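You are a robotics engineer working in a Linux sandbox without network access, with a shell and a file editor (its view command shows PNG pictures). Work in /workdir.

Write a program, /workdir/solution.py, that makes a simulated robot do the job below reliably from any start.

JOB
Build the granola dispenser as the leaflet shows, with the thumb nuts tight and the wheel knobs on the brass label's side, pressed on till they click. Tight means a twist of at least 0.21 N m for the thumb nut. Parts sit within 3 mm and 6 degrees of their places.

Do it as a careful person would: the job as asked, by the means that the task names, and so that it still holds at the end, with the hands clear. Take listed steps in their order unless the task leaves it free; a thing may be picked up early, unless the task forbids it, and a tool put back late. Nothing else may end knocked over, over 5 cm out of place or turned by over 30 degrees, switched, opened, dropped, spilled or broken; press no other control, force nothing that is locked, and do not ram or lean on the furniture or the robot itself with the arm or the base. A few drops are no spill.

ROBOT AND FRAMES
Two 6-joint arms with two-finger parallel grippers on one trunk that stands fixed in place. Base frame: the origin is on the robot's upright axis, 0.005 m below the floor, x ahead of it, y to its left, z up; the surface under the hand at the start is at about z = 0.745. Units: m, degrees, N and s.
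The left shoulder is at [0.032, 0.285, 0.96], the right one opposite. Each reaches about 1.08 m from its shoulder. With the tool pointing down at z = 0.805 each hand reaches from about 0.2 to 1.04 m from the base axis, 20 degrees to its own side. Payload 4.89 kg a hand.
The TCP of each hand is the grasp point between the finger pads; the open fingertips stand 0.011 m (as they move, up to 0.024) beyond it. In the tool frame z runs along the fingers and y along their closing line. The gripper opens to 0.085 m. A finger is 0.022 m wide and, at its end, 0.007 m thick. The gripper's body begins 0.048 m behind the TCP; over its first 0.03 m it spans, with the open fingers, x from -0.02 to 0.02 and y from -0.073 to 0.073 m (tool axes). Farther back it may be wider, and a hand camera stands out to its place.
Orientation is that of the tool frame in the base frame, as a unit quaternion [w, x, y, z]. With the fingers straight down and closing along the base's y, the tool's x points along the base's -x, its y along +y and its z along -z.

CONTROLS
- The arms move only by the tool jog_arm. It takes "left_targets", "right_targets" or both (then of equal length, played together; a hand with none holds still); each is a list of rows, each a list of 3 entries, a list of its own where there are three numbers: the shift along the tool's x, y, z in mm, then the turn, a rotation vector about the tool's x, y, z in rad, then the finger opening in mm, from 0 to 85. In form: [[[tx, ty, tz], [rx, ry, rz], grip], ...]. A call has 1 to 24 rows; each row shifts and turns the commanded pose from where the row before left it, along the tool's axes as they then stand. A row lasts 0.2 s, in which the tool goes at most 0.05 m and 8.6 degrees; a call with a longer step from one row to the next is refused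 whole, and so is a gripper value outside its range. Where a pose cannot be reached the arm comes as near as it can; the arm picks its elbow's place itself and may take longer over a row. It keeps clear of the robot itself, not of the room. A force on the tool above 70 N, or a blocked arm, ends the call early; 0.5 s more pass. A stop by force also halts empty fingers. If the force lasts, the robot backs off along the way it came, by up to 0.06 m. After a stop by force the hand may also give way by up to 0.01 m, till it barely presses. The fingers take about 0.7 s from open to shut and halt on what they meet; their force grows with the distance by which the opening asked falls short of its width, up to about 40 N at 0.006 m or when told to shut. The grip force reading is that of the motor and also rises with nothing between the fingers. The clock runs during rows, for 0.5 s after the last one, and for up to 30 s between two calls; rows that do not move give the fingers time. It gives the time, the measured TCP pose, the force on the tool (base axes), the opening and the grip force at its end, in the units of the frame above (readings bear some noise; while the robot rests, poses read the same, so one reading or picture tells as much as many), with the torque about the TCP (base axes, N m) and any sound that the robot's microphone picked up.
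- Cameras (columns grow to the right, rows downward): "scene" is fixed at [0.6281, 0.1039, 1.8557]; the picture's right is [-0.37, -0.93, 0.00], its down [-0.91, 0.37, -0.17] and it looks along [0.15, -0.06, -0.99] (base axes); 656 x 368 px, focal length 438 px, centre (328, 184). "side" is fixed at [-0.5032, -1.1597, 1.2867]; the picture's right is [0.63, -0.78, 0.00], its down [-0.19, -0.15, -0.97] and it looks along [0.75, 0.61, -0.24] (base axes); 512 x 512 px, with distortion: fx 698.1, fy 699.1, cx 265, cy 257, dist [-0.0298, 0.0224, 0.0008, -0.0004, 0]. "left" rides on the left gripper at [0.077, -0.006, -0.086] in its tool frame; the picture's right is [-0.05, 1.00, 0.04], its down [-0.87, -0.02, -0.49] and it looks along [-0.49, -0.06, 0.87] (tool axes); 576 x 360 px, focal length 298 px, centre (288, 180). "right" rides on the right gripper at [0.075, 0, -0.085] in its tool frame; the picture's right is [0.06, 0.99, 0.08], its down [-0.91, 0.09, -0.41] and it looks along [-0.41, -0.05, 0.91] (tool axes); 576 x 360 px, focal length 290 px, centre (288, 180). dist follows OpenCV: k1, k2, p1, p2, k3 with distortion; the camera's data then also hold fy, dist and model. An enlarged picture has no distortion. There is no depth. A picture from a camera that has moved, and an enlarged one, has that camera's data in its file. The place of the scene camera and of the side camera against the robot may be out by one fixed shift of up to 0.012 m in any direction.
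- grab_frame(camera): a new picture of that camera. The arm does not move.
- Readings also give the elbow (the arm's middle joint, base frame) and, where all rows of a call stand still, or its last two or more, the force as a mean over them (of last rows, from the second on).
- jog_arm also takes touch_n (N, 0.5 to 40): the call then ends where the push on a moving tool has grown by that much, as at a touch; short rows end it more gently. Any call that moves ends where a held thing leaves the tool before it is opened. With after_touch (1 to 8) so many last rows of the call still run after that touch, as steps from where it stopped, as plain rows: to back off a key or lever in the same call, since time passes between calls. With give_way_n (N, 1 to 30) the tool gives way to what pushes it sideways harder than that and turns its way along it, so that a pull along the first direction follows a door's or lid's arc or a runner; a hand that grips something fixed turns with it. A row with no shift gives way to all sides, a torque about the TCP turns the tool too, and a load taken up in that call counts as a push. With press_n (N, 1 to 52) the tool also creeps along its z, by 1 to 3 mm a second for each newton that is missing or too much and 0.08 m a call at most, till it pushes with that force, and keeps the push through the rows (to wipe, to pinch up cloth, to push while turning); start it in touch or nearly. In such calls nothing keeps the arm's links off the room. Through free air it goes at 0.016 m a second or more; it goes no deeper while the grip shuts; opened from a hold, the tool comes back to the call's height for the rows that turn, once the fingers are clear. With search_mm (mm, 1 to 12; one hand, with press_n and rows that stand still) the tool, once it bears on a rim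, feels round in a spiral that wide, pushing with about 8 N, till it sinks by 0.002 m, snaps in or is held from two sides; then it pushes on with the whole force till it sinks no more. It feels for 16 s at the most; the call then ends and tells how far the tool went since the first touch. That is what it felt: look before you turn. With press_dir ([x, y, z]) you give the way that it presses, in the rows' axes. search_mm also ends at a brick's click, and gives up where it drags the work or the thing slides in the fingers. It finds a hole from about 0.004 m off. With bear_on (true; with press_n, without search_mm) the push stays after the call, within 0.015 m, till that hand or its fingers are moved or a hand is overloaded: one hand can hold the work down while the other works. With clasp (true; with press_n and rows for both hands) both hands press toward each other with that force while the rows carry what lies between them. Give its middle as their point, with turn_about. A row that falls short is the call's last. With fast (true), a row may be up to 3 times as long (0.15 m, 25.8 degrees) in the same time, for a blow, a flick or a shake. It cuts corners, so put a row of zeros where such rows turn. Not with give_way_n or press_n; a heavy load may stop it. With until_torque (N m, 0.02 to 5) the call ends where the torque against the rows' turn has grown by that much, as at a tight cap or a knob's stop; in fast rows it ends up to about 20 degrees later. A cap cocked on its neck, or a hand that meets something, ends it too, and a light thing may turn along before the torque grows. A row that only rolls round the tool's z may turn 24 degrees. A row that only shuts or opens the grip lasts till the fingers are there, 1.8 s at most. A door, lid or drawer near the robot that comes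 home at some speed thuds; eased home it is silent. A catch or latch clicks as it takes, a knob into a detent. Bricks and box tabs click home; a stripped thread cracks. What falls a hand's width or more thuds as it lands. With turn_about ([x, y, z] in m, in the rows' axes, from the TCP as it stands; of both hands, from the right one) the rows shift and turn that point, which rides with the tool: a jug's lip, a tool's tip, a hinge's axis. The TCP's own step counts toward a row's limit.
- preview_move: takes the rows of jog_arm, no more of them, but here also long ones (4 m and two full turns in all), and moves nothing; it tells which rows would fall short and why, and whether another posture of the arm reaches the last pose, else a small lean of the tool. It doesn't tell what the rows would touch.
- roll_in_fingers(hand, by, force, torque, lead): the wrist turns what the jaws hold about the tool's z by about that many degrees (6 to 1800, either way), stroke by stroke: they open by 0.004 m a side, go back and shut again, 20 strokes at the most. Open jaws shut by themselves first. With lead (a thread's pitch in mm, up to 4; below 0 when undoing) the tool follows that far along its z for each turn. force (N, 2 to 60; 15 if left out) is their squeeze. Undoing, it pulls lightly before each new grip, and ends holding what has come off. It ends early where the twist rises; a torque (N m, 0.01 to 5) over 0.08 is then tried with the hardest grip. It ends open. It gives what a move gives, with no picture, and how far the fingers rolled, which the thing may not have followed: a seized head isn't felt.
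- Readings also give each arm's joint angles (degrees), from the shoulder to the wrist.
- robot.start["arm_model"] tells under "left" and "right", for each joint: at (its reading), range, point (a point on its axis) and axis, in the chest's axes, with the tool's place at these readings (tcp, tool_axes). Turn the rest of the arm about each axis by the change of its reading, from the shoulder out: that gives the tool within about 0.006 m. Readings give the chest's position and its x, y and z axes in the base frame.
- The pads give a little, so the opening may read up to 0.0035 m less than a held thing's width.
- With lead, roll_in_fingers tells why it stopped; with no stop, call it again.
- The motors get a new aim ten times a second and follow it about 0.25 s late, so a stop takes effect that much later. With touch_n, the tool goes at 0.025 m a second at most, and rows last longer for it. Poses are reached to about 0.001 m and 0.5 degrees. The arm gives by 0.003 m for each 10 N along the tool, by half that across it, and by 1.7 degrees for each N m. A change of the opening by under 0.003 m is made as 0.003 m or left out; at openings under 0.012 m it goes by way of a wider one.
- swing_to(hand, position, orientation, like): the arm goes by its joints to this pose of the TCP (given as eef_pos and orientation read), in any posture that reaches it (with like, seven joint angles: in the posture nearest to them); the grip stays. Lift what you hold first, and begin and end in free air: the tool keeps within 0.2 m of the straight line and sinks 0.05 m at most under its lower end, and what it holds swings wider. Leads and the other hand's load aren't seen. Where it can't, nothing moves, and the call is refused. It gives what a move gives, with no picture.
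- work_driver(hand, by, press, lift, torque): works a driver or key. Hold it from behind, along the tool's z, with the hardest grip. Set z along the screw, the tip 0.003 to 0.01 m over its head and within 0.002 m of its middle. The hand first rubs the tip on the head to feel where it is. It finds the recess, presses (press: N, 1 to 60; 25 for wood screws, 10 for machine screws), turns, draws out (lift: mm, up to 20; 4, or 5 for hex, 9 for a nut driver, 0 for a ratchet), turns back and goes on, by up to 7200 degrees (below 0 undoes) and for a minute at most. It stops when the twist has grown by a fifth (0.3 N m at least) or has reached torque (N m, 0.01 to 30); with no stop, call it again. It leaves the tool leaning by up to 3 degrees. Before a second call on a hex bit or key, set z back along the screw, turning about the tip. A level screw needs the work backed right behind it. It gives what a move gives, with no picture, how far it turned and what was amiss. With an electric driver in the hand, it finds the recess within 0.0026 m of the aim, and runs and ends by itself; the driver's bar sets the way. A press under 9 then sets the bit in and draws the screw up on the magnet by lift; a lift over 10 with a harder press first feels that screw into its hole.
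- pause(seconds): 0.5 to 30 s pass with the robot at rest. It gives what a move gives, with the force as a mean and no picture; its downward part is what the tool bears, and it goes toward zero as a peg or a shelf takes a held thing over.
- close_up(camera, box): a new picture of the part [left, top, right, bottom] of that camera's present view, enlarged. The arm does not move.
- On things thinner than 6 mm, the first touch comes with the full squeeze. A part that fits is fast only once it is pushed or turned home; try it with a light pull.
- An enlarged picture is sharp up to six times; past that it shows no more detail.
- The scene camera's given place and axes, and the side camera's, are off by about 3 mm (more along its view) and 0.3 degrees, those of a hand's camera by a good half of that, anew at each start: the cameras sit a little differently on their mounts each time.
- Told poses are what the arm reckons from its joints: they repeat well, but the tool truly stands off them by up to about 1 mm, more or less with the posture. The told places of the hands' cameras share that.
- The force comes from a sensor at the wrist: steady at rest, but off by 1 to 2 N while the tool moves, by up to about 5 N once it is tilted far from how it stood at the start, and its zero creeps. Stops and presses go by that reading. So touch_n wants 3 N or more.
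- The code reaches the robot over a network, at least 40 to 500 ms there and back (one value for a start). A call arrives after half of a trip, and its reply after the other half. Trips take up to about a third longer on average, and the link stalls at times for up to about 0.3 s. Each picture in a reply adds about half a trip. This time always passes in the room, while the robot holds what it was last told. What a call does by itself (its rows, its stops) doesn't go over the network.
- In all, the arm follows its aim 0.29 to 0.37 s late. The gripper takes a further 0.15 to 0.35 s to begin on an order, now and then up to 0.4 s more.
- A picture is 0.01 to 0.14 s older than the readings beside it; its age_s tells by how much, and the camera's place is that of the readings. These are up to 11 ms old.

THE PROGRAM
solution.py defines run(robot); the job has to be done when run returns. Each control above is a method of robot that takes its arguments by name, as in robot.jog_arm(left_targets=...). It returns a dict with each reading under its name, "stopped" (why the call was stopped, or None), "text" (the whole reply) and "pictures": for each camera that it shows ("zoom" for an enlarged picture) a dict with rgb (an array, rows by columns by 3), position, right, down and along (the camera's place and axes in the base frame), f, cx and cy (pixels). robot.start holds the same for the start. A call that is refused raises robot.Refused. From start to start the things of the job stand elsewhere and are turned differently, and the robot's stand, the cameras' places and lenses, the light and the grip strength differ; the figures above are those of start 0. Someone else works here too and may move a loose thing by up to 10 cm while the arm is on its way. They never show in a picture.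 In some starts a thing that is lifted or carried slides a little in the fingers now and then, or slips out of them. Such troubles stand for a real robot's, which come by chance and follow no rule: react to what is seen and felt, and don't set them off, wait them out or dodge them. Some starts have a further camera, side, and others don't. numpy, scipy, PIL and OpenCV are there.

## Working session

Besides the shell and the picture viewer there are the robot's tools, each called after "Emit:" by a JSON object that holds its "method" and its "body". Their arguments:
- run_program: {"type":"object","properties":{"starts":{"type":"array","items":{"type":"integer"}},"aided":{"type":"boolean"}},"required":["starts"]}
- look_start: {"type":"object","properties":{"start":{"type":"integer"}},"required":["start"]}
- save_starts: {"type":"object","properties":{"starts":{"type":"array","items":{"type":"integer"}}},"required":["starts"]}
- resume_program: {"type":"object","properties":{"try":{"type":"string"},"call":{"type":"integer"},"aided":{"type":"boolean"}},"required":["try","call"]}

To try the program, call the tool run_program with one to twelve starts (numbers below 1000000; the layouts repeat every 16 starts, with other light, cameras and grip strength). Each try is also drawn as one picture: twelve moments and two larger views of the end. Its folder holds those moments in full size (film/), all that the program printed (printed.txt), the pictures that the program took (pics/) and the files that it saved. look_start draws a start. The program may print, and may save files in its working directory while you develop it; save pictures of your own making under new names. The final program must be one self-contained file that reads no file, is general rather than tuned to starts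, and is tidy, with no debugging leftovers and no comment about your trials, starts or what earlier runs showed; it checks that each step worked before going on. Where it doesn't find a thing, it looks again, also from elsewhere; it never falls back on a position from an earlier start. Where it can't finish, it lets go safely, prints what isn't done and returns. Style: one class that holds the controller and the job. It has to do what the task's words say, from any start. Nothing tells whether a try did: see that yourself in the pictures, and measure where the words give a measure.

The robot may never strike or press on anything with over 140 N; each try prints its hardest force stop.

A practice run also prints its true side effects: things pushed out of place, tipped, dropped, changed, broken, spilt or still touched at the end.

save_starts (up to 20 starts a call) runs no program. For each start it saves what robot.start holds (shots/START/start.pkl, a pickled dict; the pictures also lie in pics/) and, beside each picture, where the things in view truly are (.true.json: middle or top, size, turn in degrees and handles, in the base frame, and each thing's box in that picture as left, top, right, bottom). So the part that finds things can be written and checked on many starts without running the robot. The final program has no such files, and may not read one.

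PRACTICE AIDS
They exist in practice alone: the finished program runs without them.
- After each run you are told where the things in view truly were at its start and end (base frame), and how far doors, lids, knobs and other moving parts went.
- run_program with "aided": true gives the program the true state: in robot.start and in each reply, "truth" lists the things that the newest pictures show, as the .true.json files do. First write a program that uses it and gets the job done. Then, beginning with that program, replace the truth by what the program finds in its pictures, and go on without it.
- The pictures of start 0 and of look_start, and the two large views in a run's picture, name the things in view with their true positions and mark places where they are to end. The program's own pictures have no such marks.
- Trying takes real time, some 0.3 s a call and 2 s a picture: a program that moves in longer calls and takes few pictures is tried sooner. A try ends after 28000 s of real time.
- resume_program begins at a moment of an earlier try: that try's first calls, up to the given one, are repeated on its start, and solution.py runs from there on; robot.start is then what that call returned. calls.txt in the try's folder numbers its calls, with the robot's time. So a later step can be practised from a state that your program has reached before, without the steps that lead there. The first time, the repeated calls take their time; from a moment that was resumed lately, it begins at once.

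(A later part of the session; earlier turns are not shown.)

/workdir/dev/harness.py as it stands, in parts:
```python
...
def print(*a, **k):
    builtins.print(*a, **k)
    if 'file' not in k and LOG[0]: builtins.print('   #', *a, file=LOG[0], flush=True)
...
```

Emit:
{"method": "run_program", "body": {"starts": [230,231,233,234,241,242]}}

```text
start 230: the program ran to its end; ended at 1602 s after 621 calls; force stops 0; side effects: none; picture: runs/077_start230/film.png
truly, at the start (base frame, m): granola dispenser base middle [0.924, 0.031, 0.801], turned 176.0 degrees; bridge plate middle [0.68, 0.022, 0.755], turned -103.0 degrees; crumb dish middle [0.767, 0.47, 0.758], turned 63.0 degrees; granola chute middle [0.634, 0.418, 0.786], turned -124.0 degrees; portion wheel middle [0.74, 0.339, 0.768], turned -109.0 degrees; granola hopper middle [0.892, 0.251, 0.807], turned 10.0 degrees; hopper lid middle [0.757, 0.245, 0.763], turned -150.0 degrees; crumb dish middle [0.695, -0.312, 0.758], turned 31.0 degrees; granola chute middle [0.844, -0.438, 0.786], turned 81.0 degrees; portion wheel middle [0.787, -0.266, 0.768], turned -93.0 degrees; granola hopper middle [1.055, -0.187, 0.807], turned -64.0 degrees; hopper lid middle [0.914, -0.184, 0.763], turned -165.0 degrees; thumb nut middle [0.675, 0.505, 0.757], turned -177.0 degrees; wheel knob middle [0.66, -0.207, 0.761], turned 106.0 degrees; thumb nut middle [0.923, 0.408, 0.757], turned -61.0 degrees; wheel knob middle [0.642, -0.524, 0.761], turned 46.0 degrees
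truly, at the end (base frame, m): granola dispenser base middle [0.749, 0.105, 0.801], turned 176.0 degrees; bridge plate middle [0.75, 0.104, 0.835], turned 176.0 degrees; crumb dish middle [0.797, 0.1, 0.773], turned -4.0 degrees; granola chute middle [0.798, 0.101, 0.855], turned -4.0 degrees; portion wheel middle [0.702, 0.116, 0.865], turned 176.0 degrees; granola hopper middle [0.798, 0.1, 0.937], turned -4.0 degrees; hopper lid middle [0.702, 0.108, 1.0], turned 176.0 degrees; crumb dish middle [0.7, 0.108, 0.773], turned -4.0 degrees; granola chute middle [0.702, 0.108, 0.855], turned 176.0 degrees; portion wheel middle [0.799, 0.108, 0.865], turned 177.0 degrees; granola hopper middle [0.702, 0.108, 0.937], turned -4.0 degrees; hopper lid middle [0.797, 0.1, 1.0], turned 176.0 degrees; thumb nut middle [0.87, 0.095, 0.847], turned 5.0 degrees; wheel knob middle [0.801, 0.141, 0.865], turned 177.0 degrees; thumb nut middle [0.628, 0.113, 0.847], turned 118.0 degrees; wheel knob middle [0.704, 0.149, 0.865], turned 176.0 degrees
Trying again: the nut slipped out of the fingers.
Trying again: the chute slipped out of the fingers.
Trying again: the fingers missed the knob.
The dispenser is built.

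start 231: the program ran to its end; ended at 1660 s after 526 calls; force stops 0; side effects: none; picture: runs/077_start231/film.png
truly, at the start (base frame, m): granola dispenser base middle [0.817, 0.15, 0.799], turned -79.0 degrees; bridge plate middle [0.654, 0.105, 0.752], turned -69.0 degrees; crumb dish middle [0.616, 0.385, 0.755], turned -31.0 degrees; granola chute middle [0.782, 0.493, 0.784], turned -138.0 degrees; portion wheel middle [0.722, 0.386, 0.766], turned -79.0 degrees; granola hopper middle [0.905, 0.315, 0.804], turned -46.0 degrees; hopper lid middle [0.733, 0.611, 0.76], turned -89.0 degrees; crumb dish middle [0.915, -0.096, 0.755], turned 155.0 degrees; granola chute middle [0.998, -0.163, 0.784], turned 51.0 degrees; portion wheel middle [0.88, -0.242, 0.766], turned -110.0 degrees; granola hopper middle [1.055, 0.011, 0.804], turned -159.0 degrees; hopper lid middle [1.013, 0.197, 0.76], turned -24.0 degrees; thumb nut middle [0.803, 0.383, 0.755], turned 105.0 degrees; wheel knob middle [0.817, -0.26, 0.759], turned 179.0 degrees; thumb nut middle [0.587, 0.46, 0.755], turned -120.0 degrees; wheel knob middle [0.797, -0.084, 0.759], turned 73.0 degrees
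truly, at the end (base frame, m): granola dispenser base middle [0.817, 0.15, 0.799], turned -79.0 degrees; bridge plate middle [0.818, 0.15, 0.833], turned -79.0 degrees; crumb dish middle [0.827, 0.102, 0.77], turned -79.0 degrees; granola chute middle [0.828, 0.103, 0.853], turned -79.0 degrees; portion wheel middle [0.801, 0.196, 0.862], turned -78.0 degrees; granola hopper middle [0.828, 0.102, 0.934], turned -79.0 degrees; hopper lid middle [0.827, 0.102, 0.997], turned -79.0 degrees; crumb dish middle [0.809, 0.199, 0.77], turned 101.0 degrees; granola chute middle [0.808, 0.198, 0.853], turned 101.0 degrees; portion wheel middle [0.82, 0.101, 0.862], turned -80.0 degrees; granola hopper middle [0.809, 0.197, 0.934], turned -79.0 degrees; hopper lid middle [0.808, 0.197, 0.997], turned -79.0 degrees; thumb nut middle [0.795, 0.269, 0.845], turned 89.0 degrees; wheel knob middle [0.769, 0.189, 0.862], turned 102.0 degrees; thumb nut middle [0.841, 0.032, 0.845], turned -153.0 degrees; wheel knob middle [0.788, 0.095, 0.862], turned -80.0 degrees
Trying again: the hopper slipped out of the fingers.
The dispenser is built.

start 233: the program ran to its end; ended at 1384 s after 510 calls; force stops 0; side effects: none; picture: runs/077_start233/film.png
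truly, at the start (base frame, m): granola dispenser base middle [0.956, 0.328, 0.783], turned -168.0 degrees; bridge plate middle [0.68, 0.185, 0.735], turned -78.0 degrees; crumb dish middle [0.827, 0.765, 0.738], turned -143.0 degrees; granola chute middle [0.923, 0.641, 0.768], turned -57.0 degrees; portion wheel middle [1.007, 0.074, 0.749], turned -83.0 degrees; granola hopper middle [0.939, 0.531, 0.788], turned -57.0 degrees; hopper lid middle [0.881, 0.01, 0.743], turned -135.0 degrees; crumb dish middle [0.964, -0.183, 0.738], turned -174.0 degrees; granola chute middle [0.75, -0.165, 0.768], turned 64.0 degrees; portion wheel middle [0.662, 0.51, 0.749], turned 107.0 degrees; granola hopper middle [0.838, 0.137, 0.788], turned 89.0 degrees; hopper lid middle [0.813, 0.584, 0.743], turned 154.0 degrees; thumb nut middle [0.775, 0.435, 0.738], turned 6.0 degrees; wheel knob middle [0.84, 0.462, 0.742], turned -28.0 degrees; thumb nut middle [0.83, -0.232, 0.738], turned 145.0 degrees; wheel knob middle [0.794, -0.064, 0.742], turned -147.0 degrees
truly, at the end (base frame, m): granola dispenser base middle [0.809, 0.326, 0.783], turned -168.0 degrees; bridge plate middle [0.809, 0.326, 0.818], turned 12.0 degrees; crumb dish middle [0.859, 0.336, 0.754], turned -168.0 degrees; granola chute middle [0.761, 0.316, 0.839], turned 12.0 degrees; portion wheel middle [0.759, 0.323, 0.848], turned -168.0 degrees; granola hopper middle [0.76, 0.315, 0.923], turned 12.0 degrees; hopper lid middle [0.859, 0.337, 0.987], turned -167.0 degrees; crumb dish middle [0.76, 0.315, 0.754], turned -168.0 degrees; granola chute middle [0.859, 0.337, 0.839], turned 12.0 degrees; portion wheel middle [0.857, 0.344, 0.848], turned -168.0 degrees; granola hopper middle [0.859, 0.336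, 0.923], turned -167.0 degrees; hopper lid middle [0.761, 0.315, 0.987], turned 12.0 degrees; thumb nut middle [0.931, 0.352, 0.83], turned 23.0 degrees; wheel knob middle [0.85, 0.377, 0.848], turned 12.0 degrees; thumb nut middle [0.688, 0.299, 0.83], turned 15.0 degrees; wheel knob middle [0.752, 0.356, 0.848], turned 12.0 degrees
Trying again: the dish slipped out of the fingers.
The dispenser is built.

start 234: the program ran to its end; ended at 1218 s after 456 calls; force stops 0; side effects: none; picture: runs/077_start234/film.png
truly, at the start (base frame, m): granola dispenser base middle [0.825, 0.025, 0.785], turned -100.0 degrees; bridge plate middle [0.661, 0.004, 0.739], turned -75.0 degrees; crumb dish middle [0.68, 0.233, 0.742], turned -85.0 degrees; granola chute middle [0.947, 0.197, 0.77], turned 153.0 degrees; portion wheel middle [0.945, -0.197, 0.752], turned 66.0 degrees; granola hopper middle [0.855, 0.375, 0.79], turned 167.0 degrees; hopper lid middle [0.642, 0.362, 0.747], turned 11.0 degrees; crumb dish middle [0.744, -0.186, 0.742], turned -88.0 degrees; granola chute middle [1.082, -0.308, 0.77], turned 63.0 degrees; portion wheel middle [0.824, -0.324, 0.752], turned -69.0 degrees; granola hopper middle [1.066, -0.146, 0.79], turned 153.0 degrees; hopper lid middle [0.977, 0.0, 0.747], turned -75.0 degrees; thumb nut middle [0.72, 0.467, 0.741], turned 51.0 degrees; wheel knob middle [0.773, 0.325, 0.745], turned 43.0 degrees; thumb nut middle [0.74, -0.35, 0.741], turned 145.0 degrees; wheel knob middle [0.804, -0.389, 0.745], turned -67.0 degrees
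truly, at the end (base frame, m): granola dispenser base middle [0.823, 0.026, 0.785], turned -101.0 degrees; bridge plate middle [0.824, 0.026, 0.818], turned -101.0 degrees; crumb dish middle [0.833, 0.073, 0.757], turned -101.0 degrees; granola chute middle [0.833, 0.074, 0.838], turned 79.0 degrees; portion wheel middle [0.809, -0.019, 0.847], turned -101.0 degrees; granola hopper middle [0.816, -0.021, 0.918], turned 79.0 degrees; hopper lid middle [0.833, 0.074, 0.98], turned 79.0 degrees; crumb dish middle [0.815, -0.022, 0.757], turned -101.0 degrees; granola chute middle [0.816, -0.021, 0.838], turned 79.0 degrees; portion wheel middle [0.826, 0.076, 0.847], turned -101.0 degrees; granola hopper middle [0.834, 0.074, 0.918], turned -101.0 degrees; hopper lid middle [0.815, -0.022, 0.98], turned -101.0 degrees; thumb nut middle [0.846, 0.143, 0.83], turned -153.0 degrees; wheel knob middle [0.776, -0.013, 0.847], turned 79.0 degrees; thumb nut middle [0.802, -0.091, 0.83], turned -19.0 degrees; wheel knob middle [0.794, 0.082, 0.847], turned 79.0 degrees
The dispenser is built.

start 241: the program ran to its end; ended at 1475 s after 503 calls; force stops 0; side effects: none; picture: runs/077_start241/film.png
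truly, at the start (base frame, m): granola dispenser base middle [0.883, -0.054, 0.793], turned -105.0 degrees; bridge plate middle [0.74, -0.011, 0.746], turned 73.0 degrees; crumb dish middle [0.903, 0.182, 0.749], turned 18.0 degrees; granola chute middle [0.961, 0.373, 0.778], turned 135.0 degrees; portion wheel middle [0.775, 0.384, 0.76], turned -125.0 degrees; granola hopper middle [0.97, 0.277, 0.799], turned 101.0 degrees; hopper lid middle [0.747, 0.476, 0.754], turned -83.0 degrees; crumb dish middle [0.651, -0.442, 0.749], turned -64.0 degrees; granola chute middle [0.904, -0.311, 0.778], turned 43.0 degrees; portion wheel middle [0.741, -0.352, 0.76], turned -100.0 degrees; granola hopper middle [1.063, -0.117, 0.799], turned 60.0 degrees; hopper lid middle [0.797, -0.458, 0.754], turned 103.0 degrees; thumb nut middle [0.935, 0.444, 0.748], turned -5.0 degrees; wheel knob middle [0.743, 0.166, 0.753], turned -108.0 degrees; thumb nut middle [0.801, -0.289, 0.748], turned 1.0 degrees; wheel knob middle [0.698, -0.301, 0.753], turned -33.0 degrees
truly, at the end (base frame, m): granola dispenser base middle [0.796, -0.084, 0.793], turned -105.0 degrees; bridge plate middle [0.796, -0.084, 0.828], turned 75.0 degrees; crumb dish middle [0.784, -0.132, 0.765], turned -105.0 degrees; granola chute middle [0.783, -0.132, 0.849], turned 75.0 degrees; portion wheel middle [0.802, -0.034, 0.858], turned -106.0 degrees; granola hopper middle [0.81, -0.035, 0.932], turned 74.0 degrees; hopper lid middle [0.782, -0.132, 0.996], turned -105.0 degrees; crumb dish middle [0.809, -0.035, 0.765], turned 74.0 degrees; granola chute middle [0.809, -0.036, 0.849], turned 74.0 degrees; portion wheel middle [0.775, -0.13, 0.858], turned -105.0 degrees; granola hopper middle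 [0.782, -0.132, 0.932], turned 75.0 degrees; hopper lid middle [0.811, -0.035, 0.996], turned 74.0 degrees; thumb nut middle [0.828, 0.035, 0.84], turned -66.0 degrees; wheel knob middle [0.743, -0.121, 0.858], turned 75.0 degrees; thumb nut middle [0.764, -0.203, 0.84], turned -59.0 degrees; wheel knob middle [0.77, -0.024, 0.858], turned 74.0 degrees
The dispenser is built.

start 242: the program ran to its end; ended at 1256 s after 499 calls; force stops 0; side effects: none; picture: runs/077_start242/film.png
truly, at the start (base frame, m): granola dispenser base middle [0.904, 0.167, 0.795], turned 76.0 degrees; bridge plate middle [0.667, 0.039, 0.748], turned -62.0 degrees; crumb dish middle [0.615, 0.279, 0.751], turned 0.0 degrees; granola chute middle [0.849, 0.525, 0.78], turned 74.0 degrees; portion wheel middle [0.725, 0.597, 0.762], turned -152.0 degrees; granola hopper middle [0.586, 0.504, 0.8], turned 112.0 degrees; hopper lid middle [0.993, -0.148, 0.756], turned 4.0 degrees; crumb dish middle [0.807, -0.031, 0.751], turned 106.0 degrees; granola chute middle [0.716, -0.328, 0.78], turned -118.0 degrees; portion wheel middle [0.75, -0.173, 0.762], turned -95.0 degrees; granola hopper middle [0.891, -0.337, 0.8], turned 109.0 degrees; hopper lid middle [0.708, 0.465, 0.756], turned -1.0 degrees; thumb nut middle [0.914, -0.048, 0.751], turned 29.0 degrees; wheel knob middle [0.663, 0.403, 0.755], turned 154.0 degrees; thumb nut middle [0.678, -0.251, 0.751], turned 20.0 degrees; wheel knob middle [0.743, 0.14, 0.755], turned 38.0 degrees
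truly, at the end (base frame, m): granola dispenser base middle [0.788, 0.225, 0.795], turned 142.0 degrees; bridge plate middle [0.788, 0.225, 0.829], turned 143.0 degrees; crumb dish middle [0.749, 0.255, 0.767], turned 142.0 degrees; granola chute middle [0.749, 0.255, 0.85], turned 143.0 degrees; portion wheel middle [0.754, 0.26, 0.859], turned 143.0 degrees; granola hopper middle [0.748, 0.254, 0.932], turned -37.0 degrees; hopper lid middle [0.828, 0.195, 0.995], turned 143.0 degrees; crumb dish middle [0.827, 0.194, 0.767], turned -38.0 degrees; granola chute middle [0.827, 0.195, 0.85], turned -37.0 degrees; portion wheel middle [0.831, 0.201, 0.859], turned 142.0 degrees; granola hopper middle [0.827, 0.195, 0.932], turned 143.0 degrees; hopper lid middle [0.749, 0.254, 0.995], turned -37.0 degrees; thumb nut middle [0.885, 0.15, 0.841], turned -65.0 degrees; wheel knob middle [0.774, 0.287, 0.859], turned 143.0 degrees; thumb nut middle [0.691, 0.299, 0.841], turned -28.0 degrees; wheel knob middle [0.852, 0.227, 0.859], turned -38.0 degrees
The dispenser is built.
```

```bash
cd /workdir && ls runs/077_start230 runs/077_start230/film | head -40 && python3 - <<'E'
from PIL import Image, ImageDraw
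import glob
runs=sorted(glob.glob('runs/076_start*')+glob.glob('runs/077_start*'))
im=Image.open(runs[0]+'/film.png'); print(im.size)
W,H=640,400
out=Image.new('RGB',(W*3,H*4),'white')
for i,r in enumerate(runs):
    c=Image.open(r+'/film.png').convert('RGB').crop((960,400,1280,600)).resize((W,H),Image.LANCZOS)
    ImageDraw.Draw(c).text((5,H-15),r,fill=(255,0,0))
    out.paste(c,((i%3)*W,(i//3)*H))
out.save('v/end_076_077.png')
E
```

```text
runs/077_start230:
calls.txt
film
film.png
pics
printed.txt
solution.py

runs/077_start230/film:
00_0s.png
01_57s.png
02_111s.png
03_145s.png
04_204s.png
05_289s.png
06_499s.png
07_729s.png
08_1015s.png
09_1190s.png
10_1377s.png
11_1602s.png
(1280, 1000)
```

View /workdir/runs/077_start242/film.png

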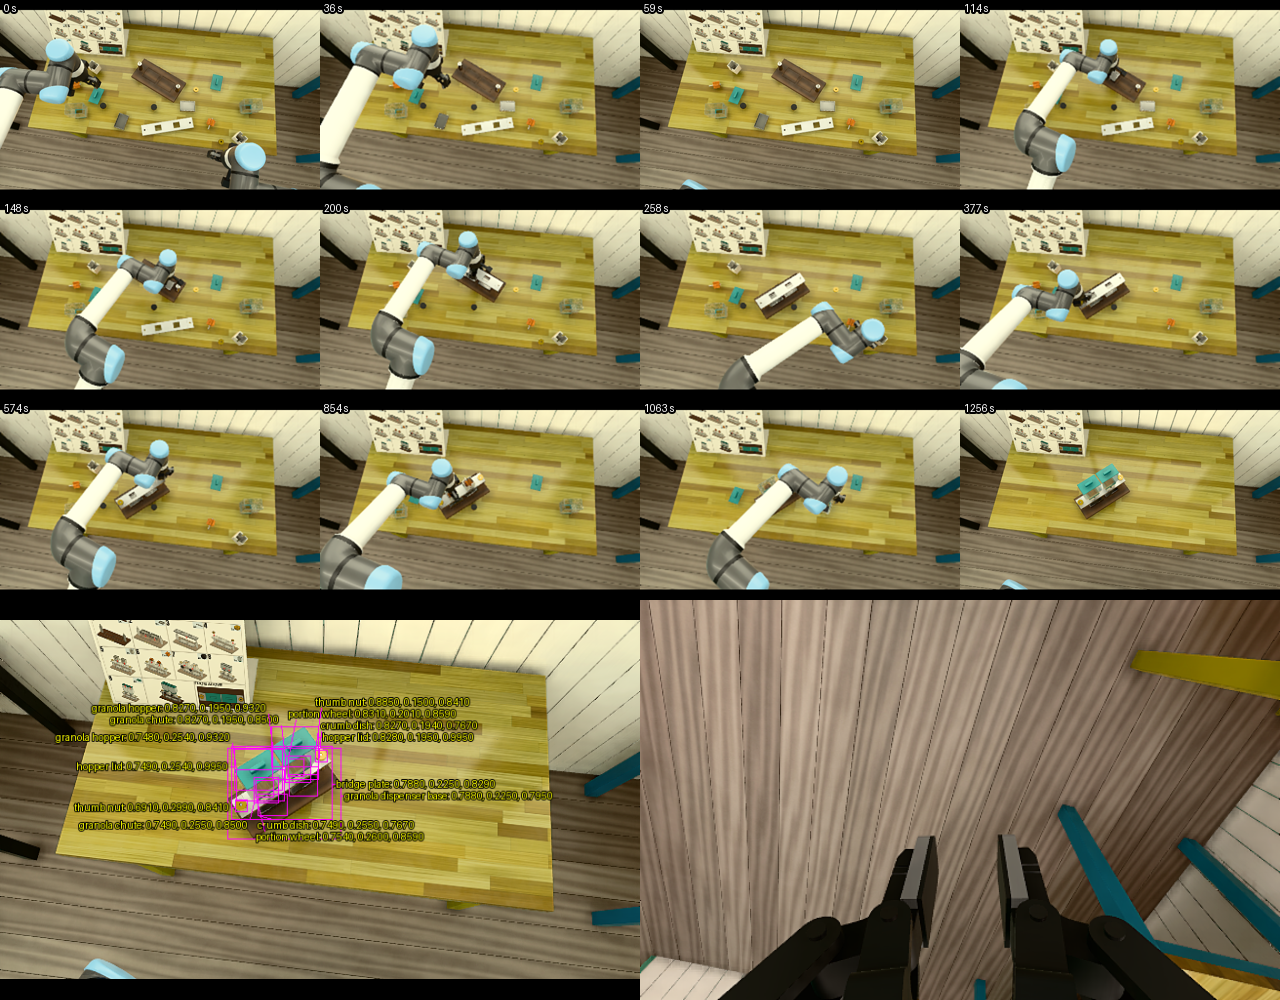

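View /workdir/v/end_076_077.png

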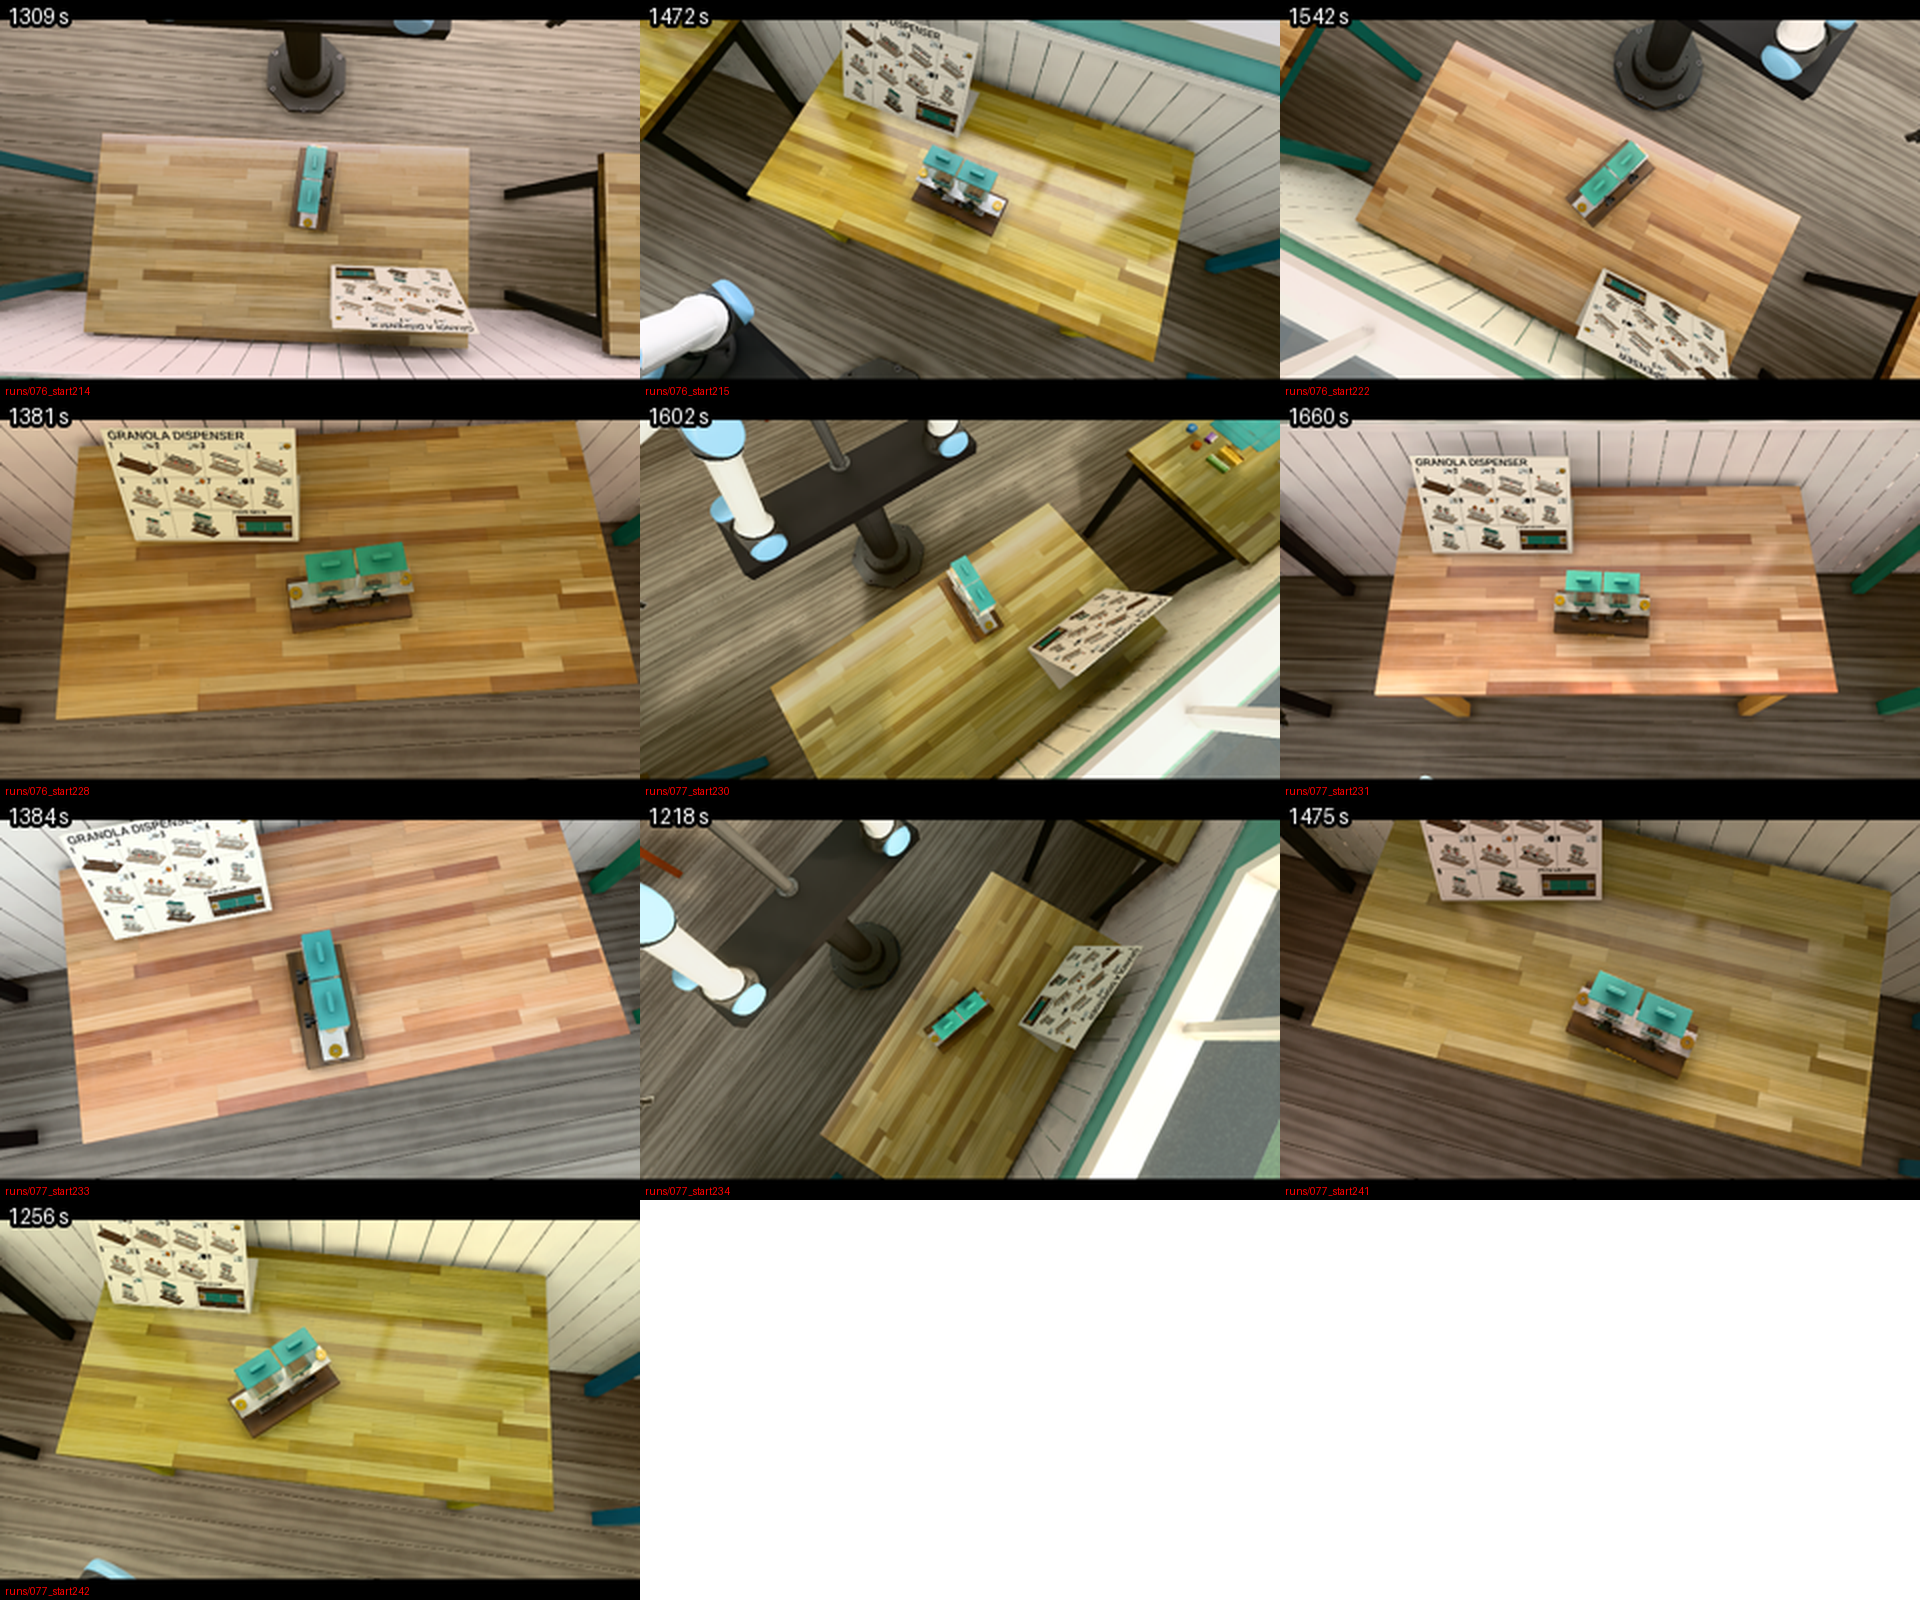

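```bash
cd /workdir && cat > dev/endcheck.py <<'E'
import re, numpy as np
T={
230:"granola dispenser base middle [0.749, 0.105, 0.801], turned 176.0 degrees; bridge plate middle [0.75, 0.104, 0.835], turned 176.0 degrees; crumb dish middle [0.797, 0.1, 0.773], turned -4.0 degrees; granola chute middle [0.798, 0.101, 0.855], turned -4.0 degrees; portion wheel middle [0.702, 0.116, 0.865], turned 176.0 degrees; granola hopper middle [0.798, 0.1, 0.937], turned -4.0 degrees; hopper lid middle [0.702, 0.108, 1.0], turned 176.0 degrees; crumb dish middle [0.7, 0.108, 0.773], turned -4.0 degrees; granola chute middle [0.702, 0.108, 0.855], turned 176.0 degrees; portion wheel middle [0.799, 0.108, 0.865], turned 177.0 degrees; granola hopper middle [0.702, 0.108, 0.937], turned -4.0 degrees; hopper lid middle [0.797, 0.1, 1.0], turned 176.0 degrees; thumb nut middle [0.87, 0.095, 0.847], turned 5.0 degrees; wheel knob middle [0.801, 0.141, 0.865], turned 177.0 degrees; thumb nut middle [0.628, 0.113, 0.847], turned 118.0 degrees; wheel knob middle [0.704, 0.149, 0.865], turned 176.0 degrees",
231:"granola dispenser base middle [0.817, 0.15, 0.799], turned -79.0 degrees; bridge plate middle [0.818, 0.15, 0.833], turned -79.0 degrees; crumb dish middle [0.827, 0.102, 0.77], turned -79.0 degrees; granola chute middle [0.828, 0.103, 0.853], turned -79.0 degrees; portion wheel middle [0.801, 0.196, 0.862], turned -78.0 degrees; granola hopper middle [0.828, 0.102, 0.934], turned -79.0 degrees; hopper lid middle [0.827, 0.102, 0.997], turned -79.0 degrees; crumb dish middle [0.809, 0.199, 0.77], turned 101.0 degrees; granola chute middle [0.808, 0.198, 0.853], turned 101.0 degrees; portion wheel middle [0.82, 0.101, 0.862], turned -80.0 degrees; granola hopper middle [0.809, 0.197, 0.934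], turned -79.0 degrees; hopper lid middle [0.808, 0.197, 0.997], turned -79.0 degrees; thumb nut middle [0.795, 0.269, 0.845], turned 89.0 degrees; wheel knob middle [0.769, 0.189, 0.862], turned 102.0 degrees; thumb nut middle [0.841, 0.032, 0.845], turned -153.0 degrees; wheel knob middle [0.788, 0.095, 0.862], turned -80.0 degrees",
233:"granola dispenser base middle [0.809, 0.326, 0.783], turned -168.0 degrees; bridge plate middle [0.809, 0.326, 0.818], turned 12.0 degrees; crumb dish middle [0.859, 0.336, 0.754], turned -168.0 degrees; granola chute middle [0.761, 0.316, 0.839], turned 12.0 degrees; portion wheel middle [0.759, 0.323, 0.848], turned -168.0 degrees; granola hopper middle [0.76, 0.315, 0.923], turned 12.0 degrees; hopper lid middle [0.859, 0.337, 0.987], turned -167.0 degrees; crumb dish middle [0.76, 0.315, 0.754], turned -168.0 degrees; granola chute middle [0.859, 0.337, 0.839], turned 12.0 degrees; portion wheel middle [0.857, 0.344, 0.848], turned -168.0 degrees; granola hopper middle [0.859, 0.336, 0.923], turned -167.0 degrees; hopper lid middle [0.761, 0.315, 0.987], turned 12.0 degrees; thumb nut middle [0.931, 0.352, 0.83], turned 23.0 degrees; wheel knob middle [0.85, 0.377, 0.848], turned 12.0 degrees; thumb nut middle [0.688, 0.299, 0.83], turned 15.0 degrees; wheel knob middle [0.752, 0.356, 0.848], turned 12.0 degrees",
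234:"granola dispenser base middle [0.823, 0.026, 0.785], turned -101.0 degrees; bridge plate middle [0.824, 0.026, 0.818], turned -101.0 degrees; crumb dish middle [0.833, 0.073, 0.757], turned -101.0 degrees; granola chute middle [0.833, 0.074, 0.838], turned 79.0 degrees; portion wheel middle [0.809, -0.019, 0.847], turned -101.0 degrees; granola hopper middle [0.816, -0.021, 0.918], turned 79.0 degrees; hopper lid middle [0.833, 0.074, 0.98], turned 79.0 degrees; crumb dish middle [0.815, -0.022, 0.757], turned -101.0 degrees; granola chute middle [0.816, -0.021, 0.838], turned 79.0 degrees; portion wheel middle [0.826, 0.076, 0.847], turned -101.0 degrees; granola hopper middle [0.834, 0.074, 0.918], turned -101.0 degrees; hopper lid middle [0.815, -0.022, 0.98], turned -101.0 degrees; thumb nut middle [0.846, 0.143, 0.83], turned -153.0 degrees; wheel knob middle [0.776, -0.013, 0.847], turned 79.0 degrees; thumb nut middle [0.802, -0.091, 0.83], turned -19.0 degrees; wheel knob middle [0.794, 0.082, 0.847], turned 79.0 degrees",
241:"granola dispenser base middle [0.796, -0.084, 0.793], turned -105.0 degrees; bridge plate middle [0.796, -0.084, 0.828], turned 75.0 degrees; crumb dish middle [0.784, -0.132, 0.765], turned -105.0 degrees; granola chute middle [0.783, -0.132, 0.849], turned 75.0 degrees; portion wheel middle [0.802, -0.034, 0.858], turned -106.0 degrees; granola hopper middle [0.81, -0.035, 0.932], turned 74.0 degrees; hopper lid middle [0.782, -0.132, 0.996], turned -105.0 degrees; crumb dish middle [0.809, -0.035, 0.765], turned 74.0 degrees; granola chute middle [0.809, -0.036, 0.849], turned 74.0 degrees; portion wheel middle [0.775, -0.13, 0.858], turned -105.0 degrees; granola hopper middle [0.782, -0.132, 0.932], turned 75.0 degrees; hopper lid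 middle [0.811, -0.035, 0.996], turned 74.0 degrees; thumb nut middle [0.828, 0.035, 0.84], turned -66.0 degrees; wheel knob middle [0.743, -0.121, 0.858], turned 75.0 degrees; thumb nut middle [0.764, -0.203, 0.84], turned -59.0 degrees; wheel knob middle [0.77, -0.024, 0.858], turned 74.0 degrees",
242:"granola dispenser base middle [0.788, 0.225, 0.795], turned 142.0 degrees; bridge plate middle [0.788, 0.225, 0.829], turned 143.0 degrees; crumb dish middle [0.749, 0.255, 0.767], turned 142.0 degrees; granola chute middle [0.749, 0.255, 0.85], turned 143.0 degrees; portion wheel middle [0.754, 0.26, 0.859], turned 143.0 degrees; granola hopper middle [0.748, 0.254, 0.932], turned -37.0 degrees; hopper lid middle [0.828, 0.195, 0.995], turned 143.0 degrees; crumb dish middle [0.827, 0.194, 0.767], turned -38.0 degrees; granola chute middle [0.827, 0.195, 0.85], turned -37.0 degrees; portion wheel middle [0.831, 0.201, 0.859], turned 142.0 degrees; granola hopper middle [0.827, 0.195, 0.932], turned 143.0 degrees; hopper lid middle [0.749, 0.254, 0.995], turned -37.0 degrees; thumb nut middle [0.885, 0.15, 0.841], turned -65.0 degrees; wheel knob middle [0.774, 0.287, 0.859], turned 143.0 degrees; thumb nut middle [0.691, 0.299, 0.841], turned -28.0 degrees; wheel knob middle [0.852, 0.227, 0.859], turned -38.0 degrees"}
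for s,t in T.items():
    it=[(m[0].strip(),np.array(eval(m[1])),float(m[2])) for m in re.findall(r'([a-z ]+) middle (\[.*?\]), turned (-?[\d.]+)',t)]
    b=it[0][1]; nuts=[p for n,p,a in it if 'nut' in n]
    a0=np.radians(it[0][2]); d=nuts[0]-nuts[1]; a=np.arctan2(d[1],d[0])
    if np.cos(a-a0)<0: a+=np.pi
    R=np.array([[np.cos(a),np.sin(a),0],[-np.sin(a),np.cos(a),0],[0,0,1]])
    print(s)
    for n in sorted(set(x[0] for x in it[1:])):
        print('   %-15s'%n,' | '.join('%7.1f %6.1f %6.1f  %3.0f°'%(*(R@(p-b)*1000),(q-it[0][2]+90)%180-90) for m,p,q in it if m==n))
E
python3 dev/endcheck.py; head -c 1500 runs/077_start230/calls.txt; echo; for r in runs/076_start* runs/077_start*; do echo $r clicks $(grep -ci click $r/calls.txt) thuds $(grep -ci thud $r/calls.txt) crack $(grep -ci crack $r/calls.txt); cat $r/printed.txt | grep -v '^truly'; done
```

```text
230
   bridge plate       -1.1    0.9   34.0    0°
   crumb dish        -48.2    1.4  -28.0    0° |    49.1    0.6  -28.0    0°
   granola chute     -49.2    0.4   54.0    0° |    47.1    0.5   54.0    0°
   granola hopper    -49.2    1.4  136.0    0° |    47.1    0.5  136.0    0°
   hopper lid         47.1    0.5  199.0    0° |   -48.2    1.4  199.0    0°
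   portion wheel      47.7   -7.5   64.0    0° |   -49.6   -6.7   64.0    1°
   thumb nut        -121.4    1.0   46.0    9° |   121.3    1.0   46.0  -58°
   wheel knob        -49.2  -39.8   64.0    1° |    48.1  -40.5   64.0    0°
231
   bridge plate        0.2    1.0   34.0    0°
   crumb dish         49.0    0.7  -29.0    0° |   -49.6    1.5  -29.0    0°
   granola chute      48.2    1.8   54.0    0° |   -48.8    0.3   54.0    0°
   granola hopper     49.2    1.7  135.0    0° |   -47.7    1.1  135.0    0°
   hopper lid         49.0    0.7  198.0    0° |   -47.9    0.1  198.0    0°
   portion wheel     -48.2   -6.9   63.0    1° |    48.7   -6.4   63.0   -1°
   thumb nut        -121.0    1.1   46.0  -12° |   120.4    1.1   46.0  -74°
   wheel knob        -47.4  -39.7   63.0    1° |    48.5  -38.9   63.0   -1°
233
   bridge plate        0.0    0.0   35.0    0°
   crumb dish        -51.0    0.9  -29.0    0° |    50.2    0.3  -29.0    0°
   granola chute      49.0   -0.5   56.0    0° |   -51.2   -0.1   56.0    0°
   granola hopper     50.2    0.3  140.0    0° |   -51.0    0.9  140.0    1°
   hopper lid        -51.2   -0.1  204.0    1° |    49.2    0.5  204.0    0°
   portion wheel      49.5   -7.7   65.0    0° |   -50.7   -7.4   65.0    0°
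   thumb nut        -124.7    0.6   47.0   11° |   124.0    0.6   47.0    3°
   wheel knob        -50.9  -41.1   65.0    0° |    49.3  -41.5   65.0    0°
234
   bridge plate       -0.2    1.0   33.0    0°
   crumb dish        -48.0    1.1  -28.0    0° |    48.7    1.0  -28.0    0°
   granola chute     -49.0    1.0   53.0    0° |    47.5    1.8   53.0    0°
   granola hopper     47.5    1.8  133.0    0° |   -49.2    1.9  133.0    0°
   hopper lid        -49.0    1.0  195.0    0° |    48.7    1.0  195.0    0°
   portion wheel      46.8   -5.4   62.0    0° |   -49.7   -6.3   62.0    0°
   thumb nut        -119.2    1.0   45.0  -52° |   118.9    1.0   45.0   82°
   wheel knob         47.0  -39.0   62.0    0° |   -49.7  -38.8   62.0    0°
241
   bridge plate        0.0    0.0   35.0    0°
   crumb dish         49.5    0.9  -28.0    0° |   -50.7   -0.2  -28.0   -1°
   granola chute      49.7   -0.1   56.0    0° |   -49.7    0.1   56.0   -1°
   granola hopper    -51.0    0.8  139.0   -1° |    50.0   -1.1  139.0    0°
   hopper lid         50.0   -1.1  203.0    0° |   -51.2    1.8  203.0   -1°
   portion wheel     -49.8   -7.2   65.0   -1° |    49.9   -8.3   65.0    0°
   thumb nut        -123.2   -0.0   47.0   39° |   123.2   -0.0   47.0   46°
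   wheel knob         49.5  -41.6   65.0    0° |   -51.2  -40.7   65.0   -1°
242
   bridge plate        0.0    0.0   34.0    1°
   crumb dish         49.2   -0.0  -28.0    0° |   -49.8    0.8  -28.0    0°
   granola chute      49.2   -0.0   55.0    1° |   -49.2    0.0   55.0    1°
   granola hopper     49.4    1.4  137.0    1° |   -49.2    0.0  137.0    1°
   hopper lid        -50.0   -0.6  200.0    1° |    48.6    0.8  200.0    1°
   portion wheel      48.3   -7.0   64.0    1° |   -48.7   -7.2   64.0    0°
   thumb nut        -122.6    0.4   46.0  -27° |   122.0    0.4   46.0   10°
   wheel knob         48.9  -40.6   64.0    1° |   -49.5  -40.6   64.0    0°
1 0.2 s close_up
2 4.6 s jog_arm
3 6.0 s jog_arm
4 6.1 s close_up
5 11.4 s jog_arm
6 12.8 s jog_arm
7 12.9 s grab_frame
8 13.2 s close_up
9 13.4 s close_up
10 13.6 s close_up
11 13.8 s close_up
12 14.1 s close_up
13 14.3 s close_up
14 14.5 s close_up
15 14.7 s close_up
16 15.0 s close_up
17 15.2 s close_up
18 15.4 s close_up
19 41.2 s jog_arm
20 44.4 s jog_arm
21 45.8 s jog_arm
22 46.0 s close_up
23 47.8 s jog_arm
24 49.8 s jog_arm
25 49.9 s close_up
26 56.5 s jog_arm
27 56.7 s close_up
28 65.0 s jog_arm
29 66.3 s jog_arm
30 67.7 s jog_arm
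31 67.8 s grab_frame
32 68.0 s close_up
33 68.3 s close_up
34 68.5 s close_up
35 68.7 s close_up
36 68.9 s close_up
37 69.2 s close_up
38 69.4 s close_up
39 69.6 s close_up
40 69.8 s close_up
41 70.0 s close_up
42 70.2 s close_up
43 88.0 s jog_arm
44 89.4 s jog_arm
45 89.5 s grab_frame
46 89.8 s close_up
47 90.0 s close_up
48 90.2 s close_up
49 90.4 s close_up
50 97.5 s jog_arm
51 98.9 s jog_arm
52 105.4 s jog_arm
53 107.8 s jog_arm
54 110.1 s jog_arm
55 110.2 s close_up
56 111.0 s close_up
57 116.9 s jog_arm
58 119.2 s jog_arm
59 120.6 s jog_arm
60 126.2 s jog_arm
61 128.7 s jog_arm
62 130.1 s jog_arm
63 130.2 s close_up
64 130.9 s close_up
65 137.2 s jog_arm
66 140.9 s jog_arm
67 141.1 s close_up
68 142.7 s jog_arm
69 145.4 s jog_arm
70 145.6 s close_up
71 148.1 s jog_arm
72 153.1 s jog_arm
73 158.5 s jog_arm
74 158.7 s grab_frame
75 159.3 s close_up
76 163.9 s jog_arm
77 164.0 s close_up
78 165.7 s jog_arm
79 166.9 s jog_arm
80 168.1 s j
runs/076_start214 clicks 0 thuds 0 crack 0
The dispenser is built.
runs/076_start215 clicks 0 thuds 0 crack 0
The dispenser is built.
runs/076_start222 clicks 0 thuds 0 crack 0
Trying again: the fingers missed the dish.
The dispenser is built.
runs/076_start228 clicks 0 thuds 0 crack 0
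The dispenser is built.
runs/077_start230 clicks 0 thuds 0 crack 0
Trying again: the nut slipped out of the fingers.
Trying again: the chute slipped out of the fingers.
Trying again: the fingers missed the knob.
The dispenser is built.
runs/077_start231 clicks 0 thuds 0 crack 0
Trying again: the hopper slipped out of the fingers.
The dispenser is built.
runs/077_start233 clicks 0 thuds 0 crack 0
Trying again: the dish slipped out of the fingers.
The dispenser is built.
runs/077_start234 clicks 0 thuds 0 crack 0
The dispenser is built.
runs/077_start241 clicks 0 thuds 0 crack 0
The dispenser is built.
runs/077_start242 clicks 0 thuds 0 crack 0
The dispenser is built.
```

```bash
cd /workdir && cmp solution.py runs/077_start242/solution.py && echo "same as tried"; python3 -m py_compile solution.py && echo compiles; grep -nE "^(class|def|import|from) " solution.py | head -80; echo ---; grep -niE "open\(|pickle|imwrite|\.save|truth|aided|debug|trial|earlier run|start [0-9]|TODO" solution.py; echo ---; grep -n "print(" solution.py; echo ---; grep -nE "torque|click" solution.py
```

```text
same as tried
compiles
10:import itertools
11:from types import SimpleNamespace
13:import cv2
14:import numpy as np
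15:from scipy.spatial import ConvexHull
16:from scipy.spatial.distance import cdist
17:from scipy.spatial.transform import Rotation
27:def shift(x=0.0, y=0.0, z=0.0):
33:def turn(axis, degrees):
42:def nudge(six):
49:def inv(pose):
53:def about(frame, move):
58:def carry(pose, points):
62:def unit(vectors):
66:def heading(vector):
70:def angle_between(a, b):
74:def rotvec(pose):
78:def gap(a, b):
83:def best_of(fits):
91:def box(length, width, bottom, top, x=0.0, y=0.0, cut=False, frame=np.eye(4), rod=False, seen=True):
97:def rod(diameter, bottom, top, **more):
101:def beyond(solid, points):
109:def inside(shape, points):
116:def distance_to(shape, points):
126:def hides(shape, points, eye):
147:def creases(shape, spacing):
173:def flanks(shape, eye, spacing):
203:def arm_frames(hand, joints):
212:def in_range(joints):
216:def arm_joints(hand, pose):
238:def fingertip(opening):
243:def finger_balls(opening):
253:def finger_screen(opening):
266:def arm_balls(hand, joints, opening):
277:def walls(length, width, bottom, top, thick):
331:def grip(width, middle, depth, cost=0.0, spin=0, pitch=0, roll=0):
395:class DispenserBuilder:
1872:def run(robot):
---
---
1828:                print(f"Trying again: {trouble}.")
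1830:                print(f"Giving up: {trouble}.")
1840:                print(f"Not clear of the work: {trouble}.")
1869:        print("Not done: " + ", ".join(step[0] for step in left) + "." if left else "The dispenser is built.")
---
414:        self.clicks = 0
422:        self.clicks += "click" in heard or "snap" in heard
1642:            reply = self.roll(hand, 1800, lead=PITCH, torque=TORQUE)
1644:            if "torque asked" in reply["text"] and rolled > RUN_DOWN[0]:
1649:            if self.roll(hand, -1800, lead=-PITCH, torque=2 * TORQUE)["stopped"]:
1687:        if thing.kind != "knob":  # a knob is proved by its click
1796:        """Adds a knob and squeezes it till it clicks."""
1798:            self.clicks = 0
1799:        if self.add(kind, side) and not self.clicks:
1801:        return self.clicks > 0 and self.part(kind, side) is not None
```

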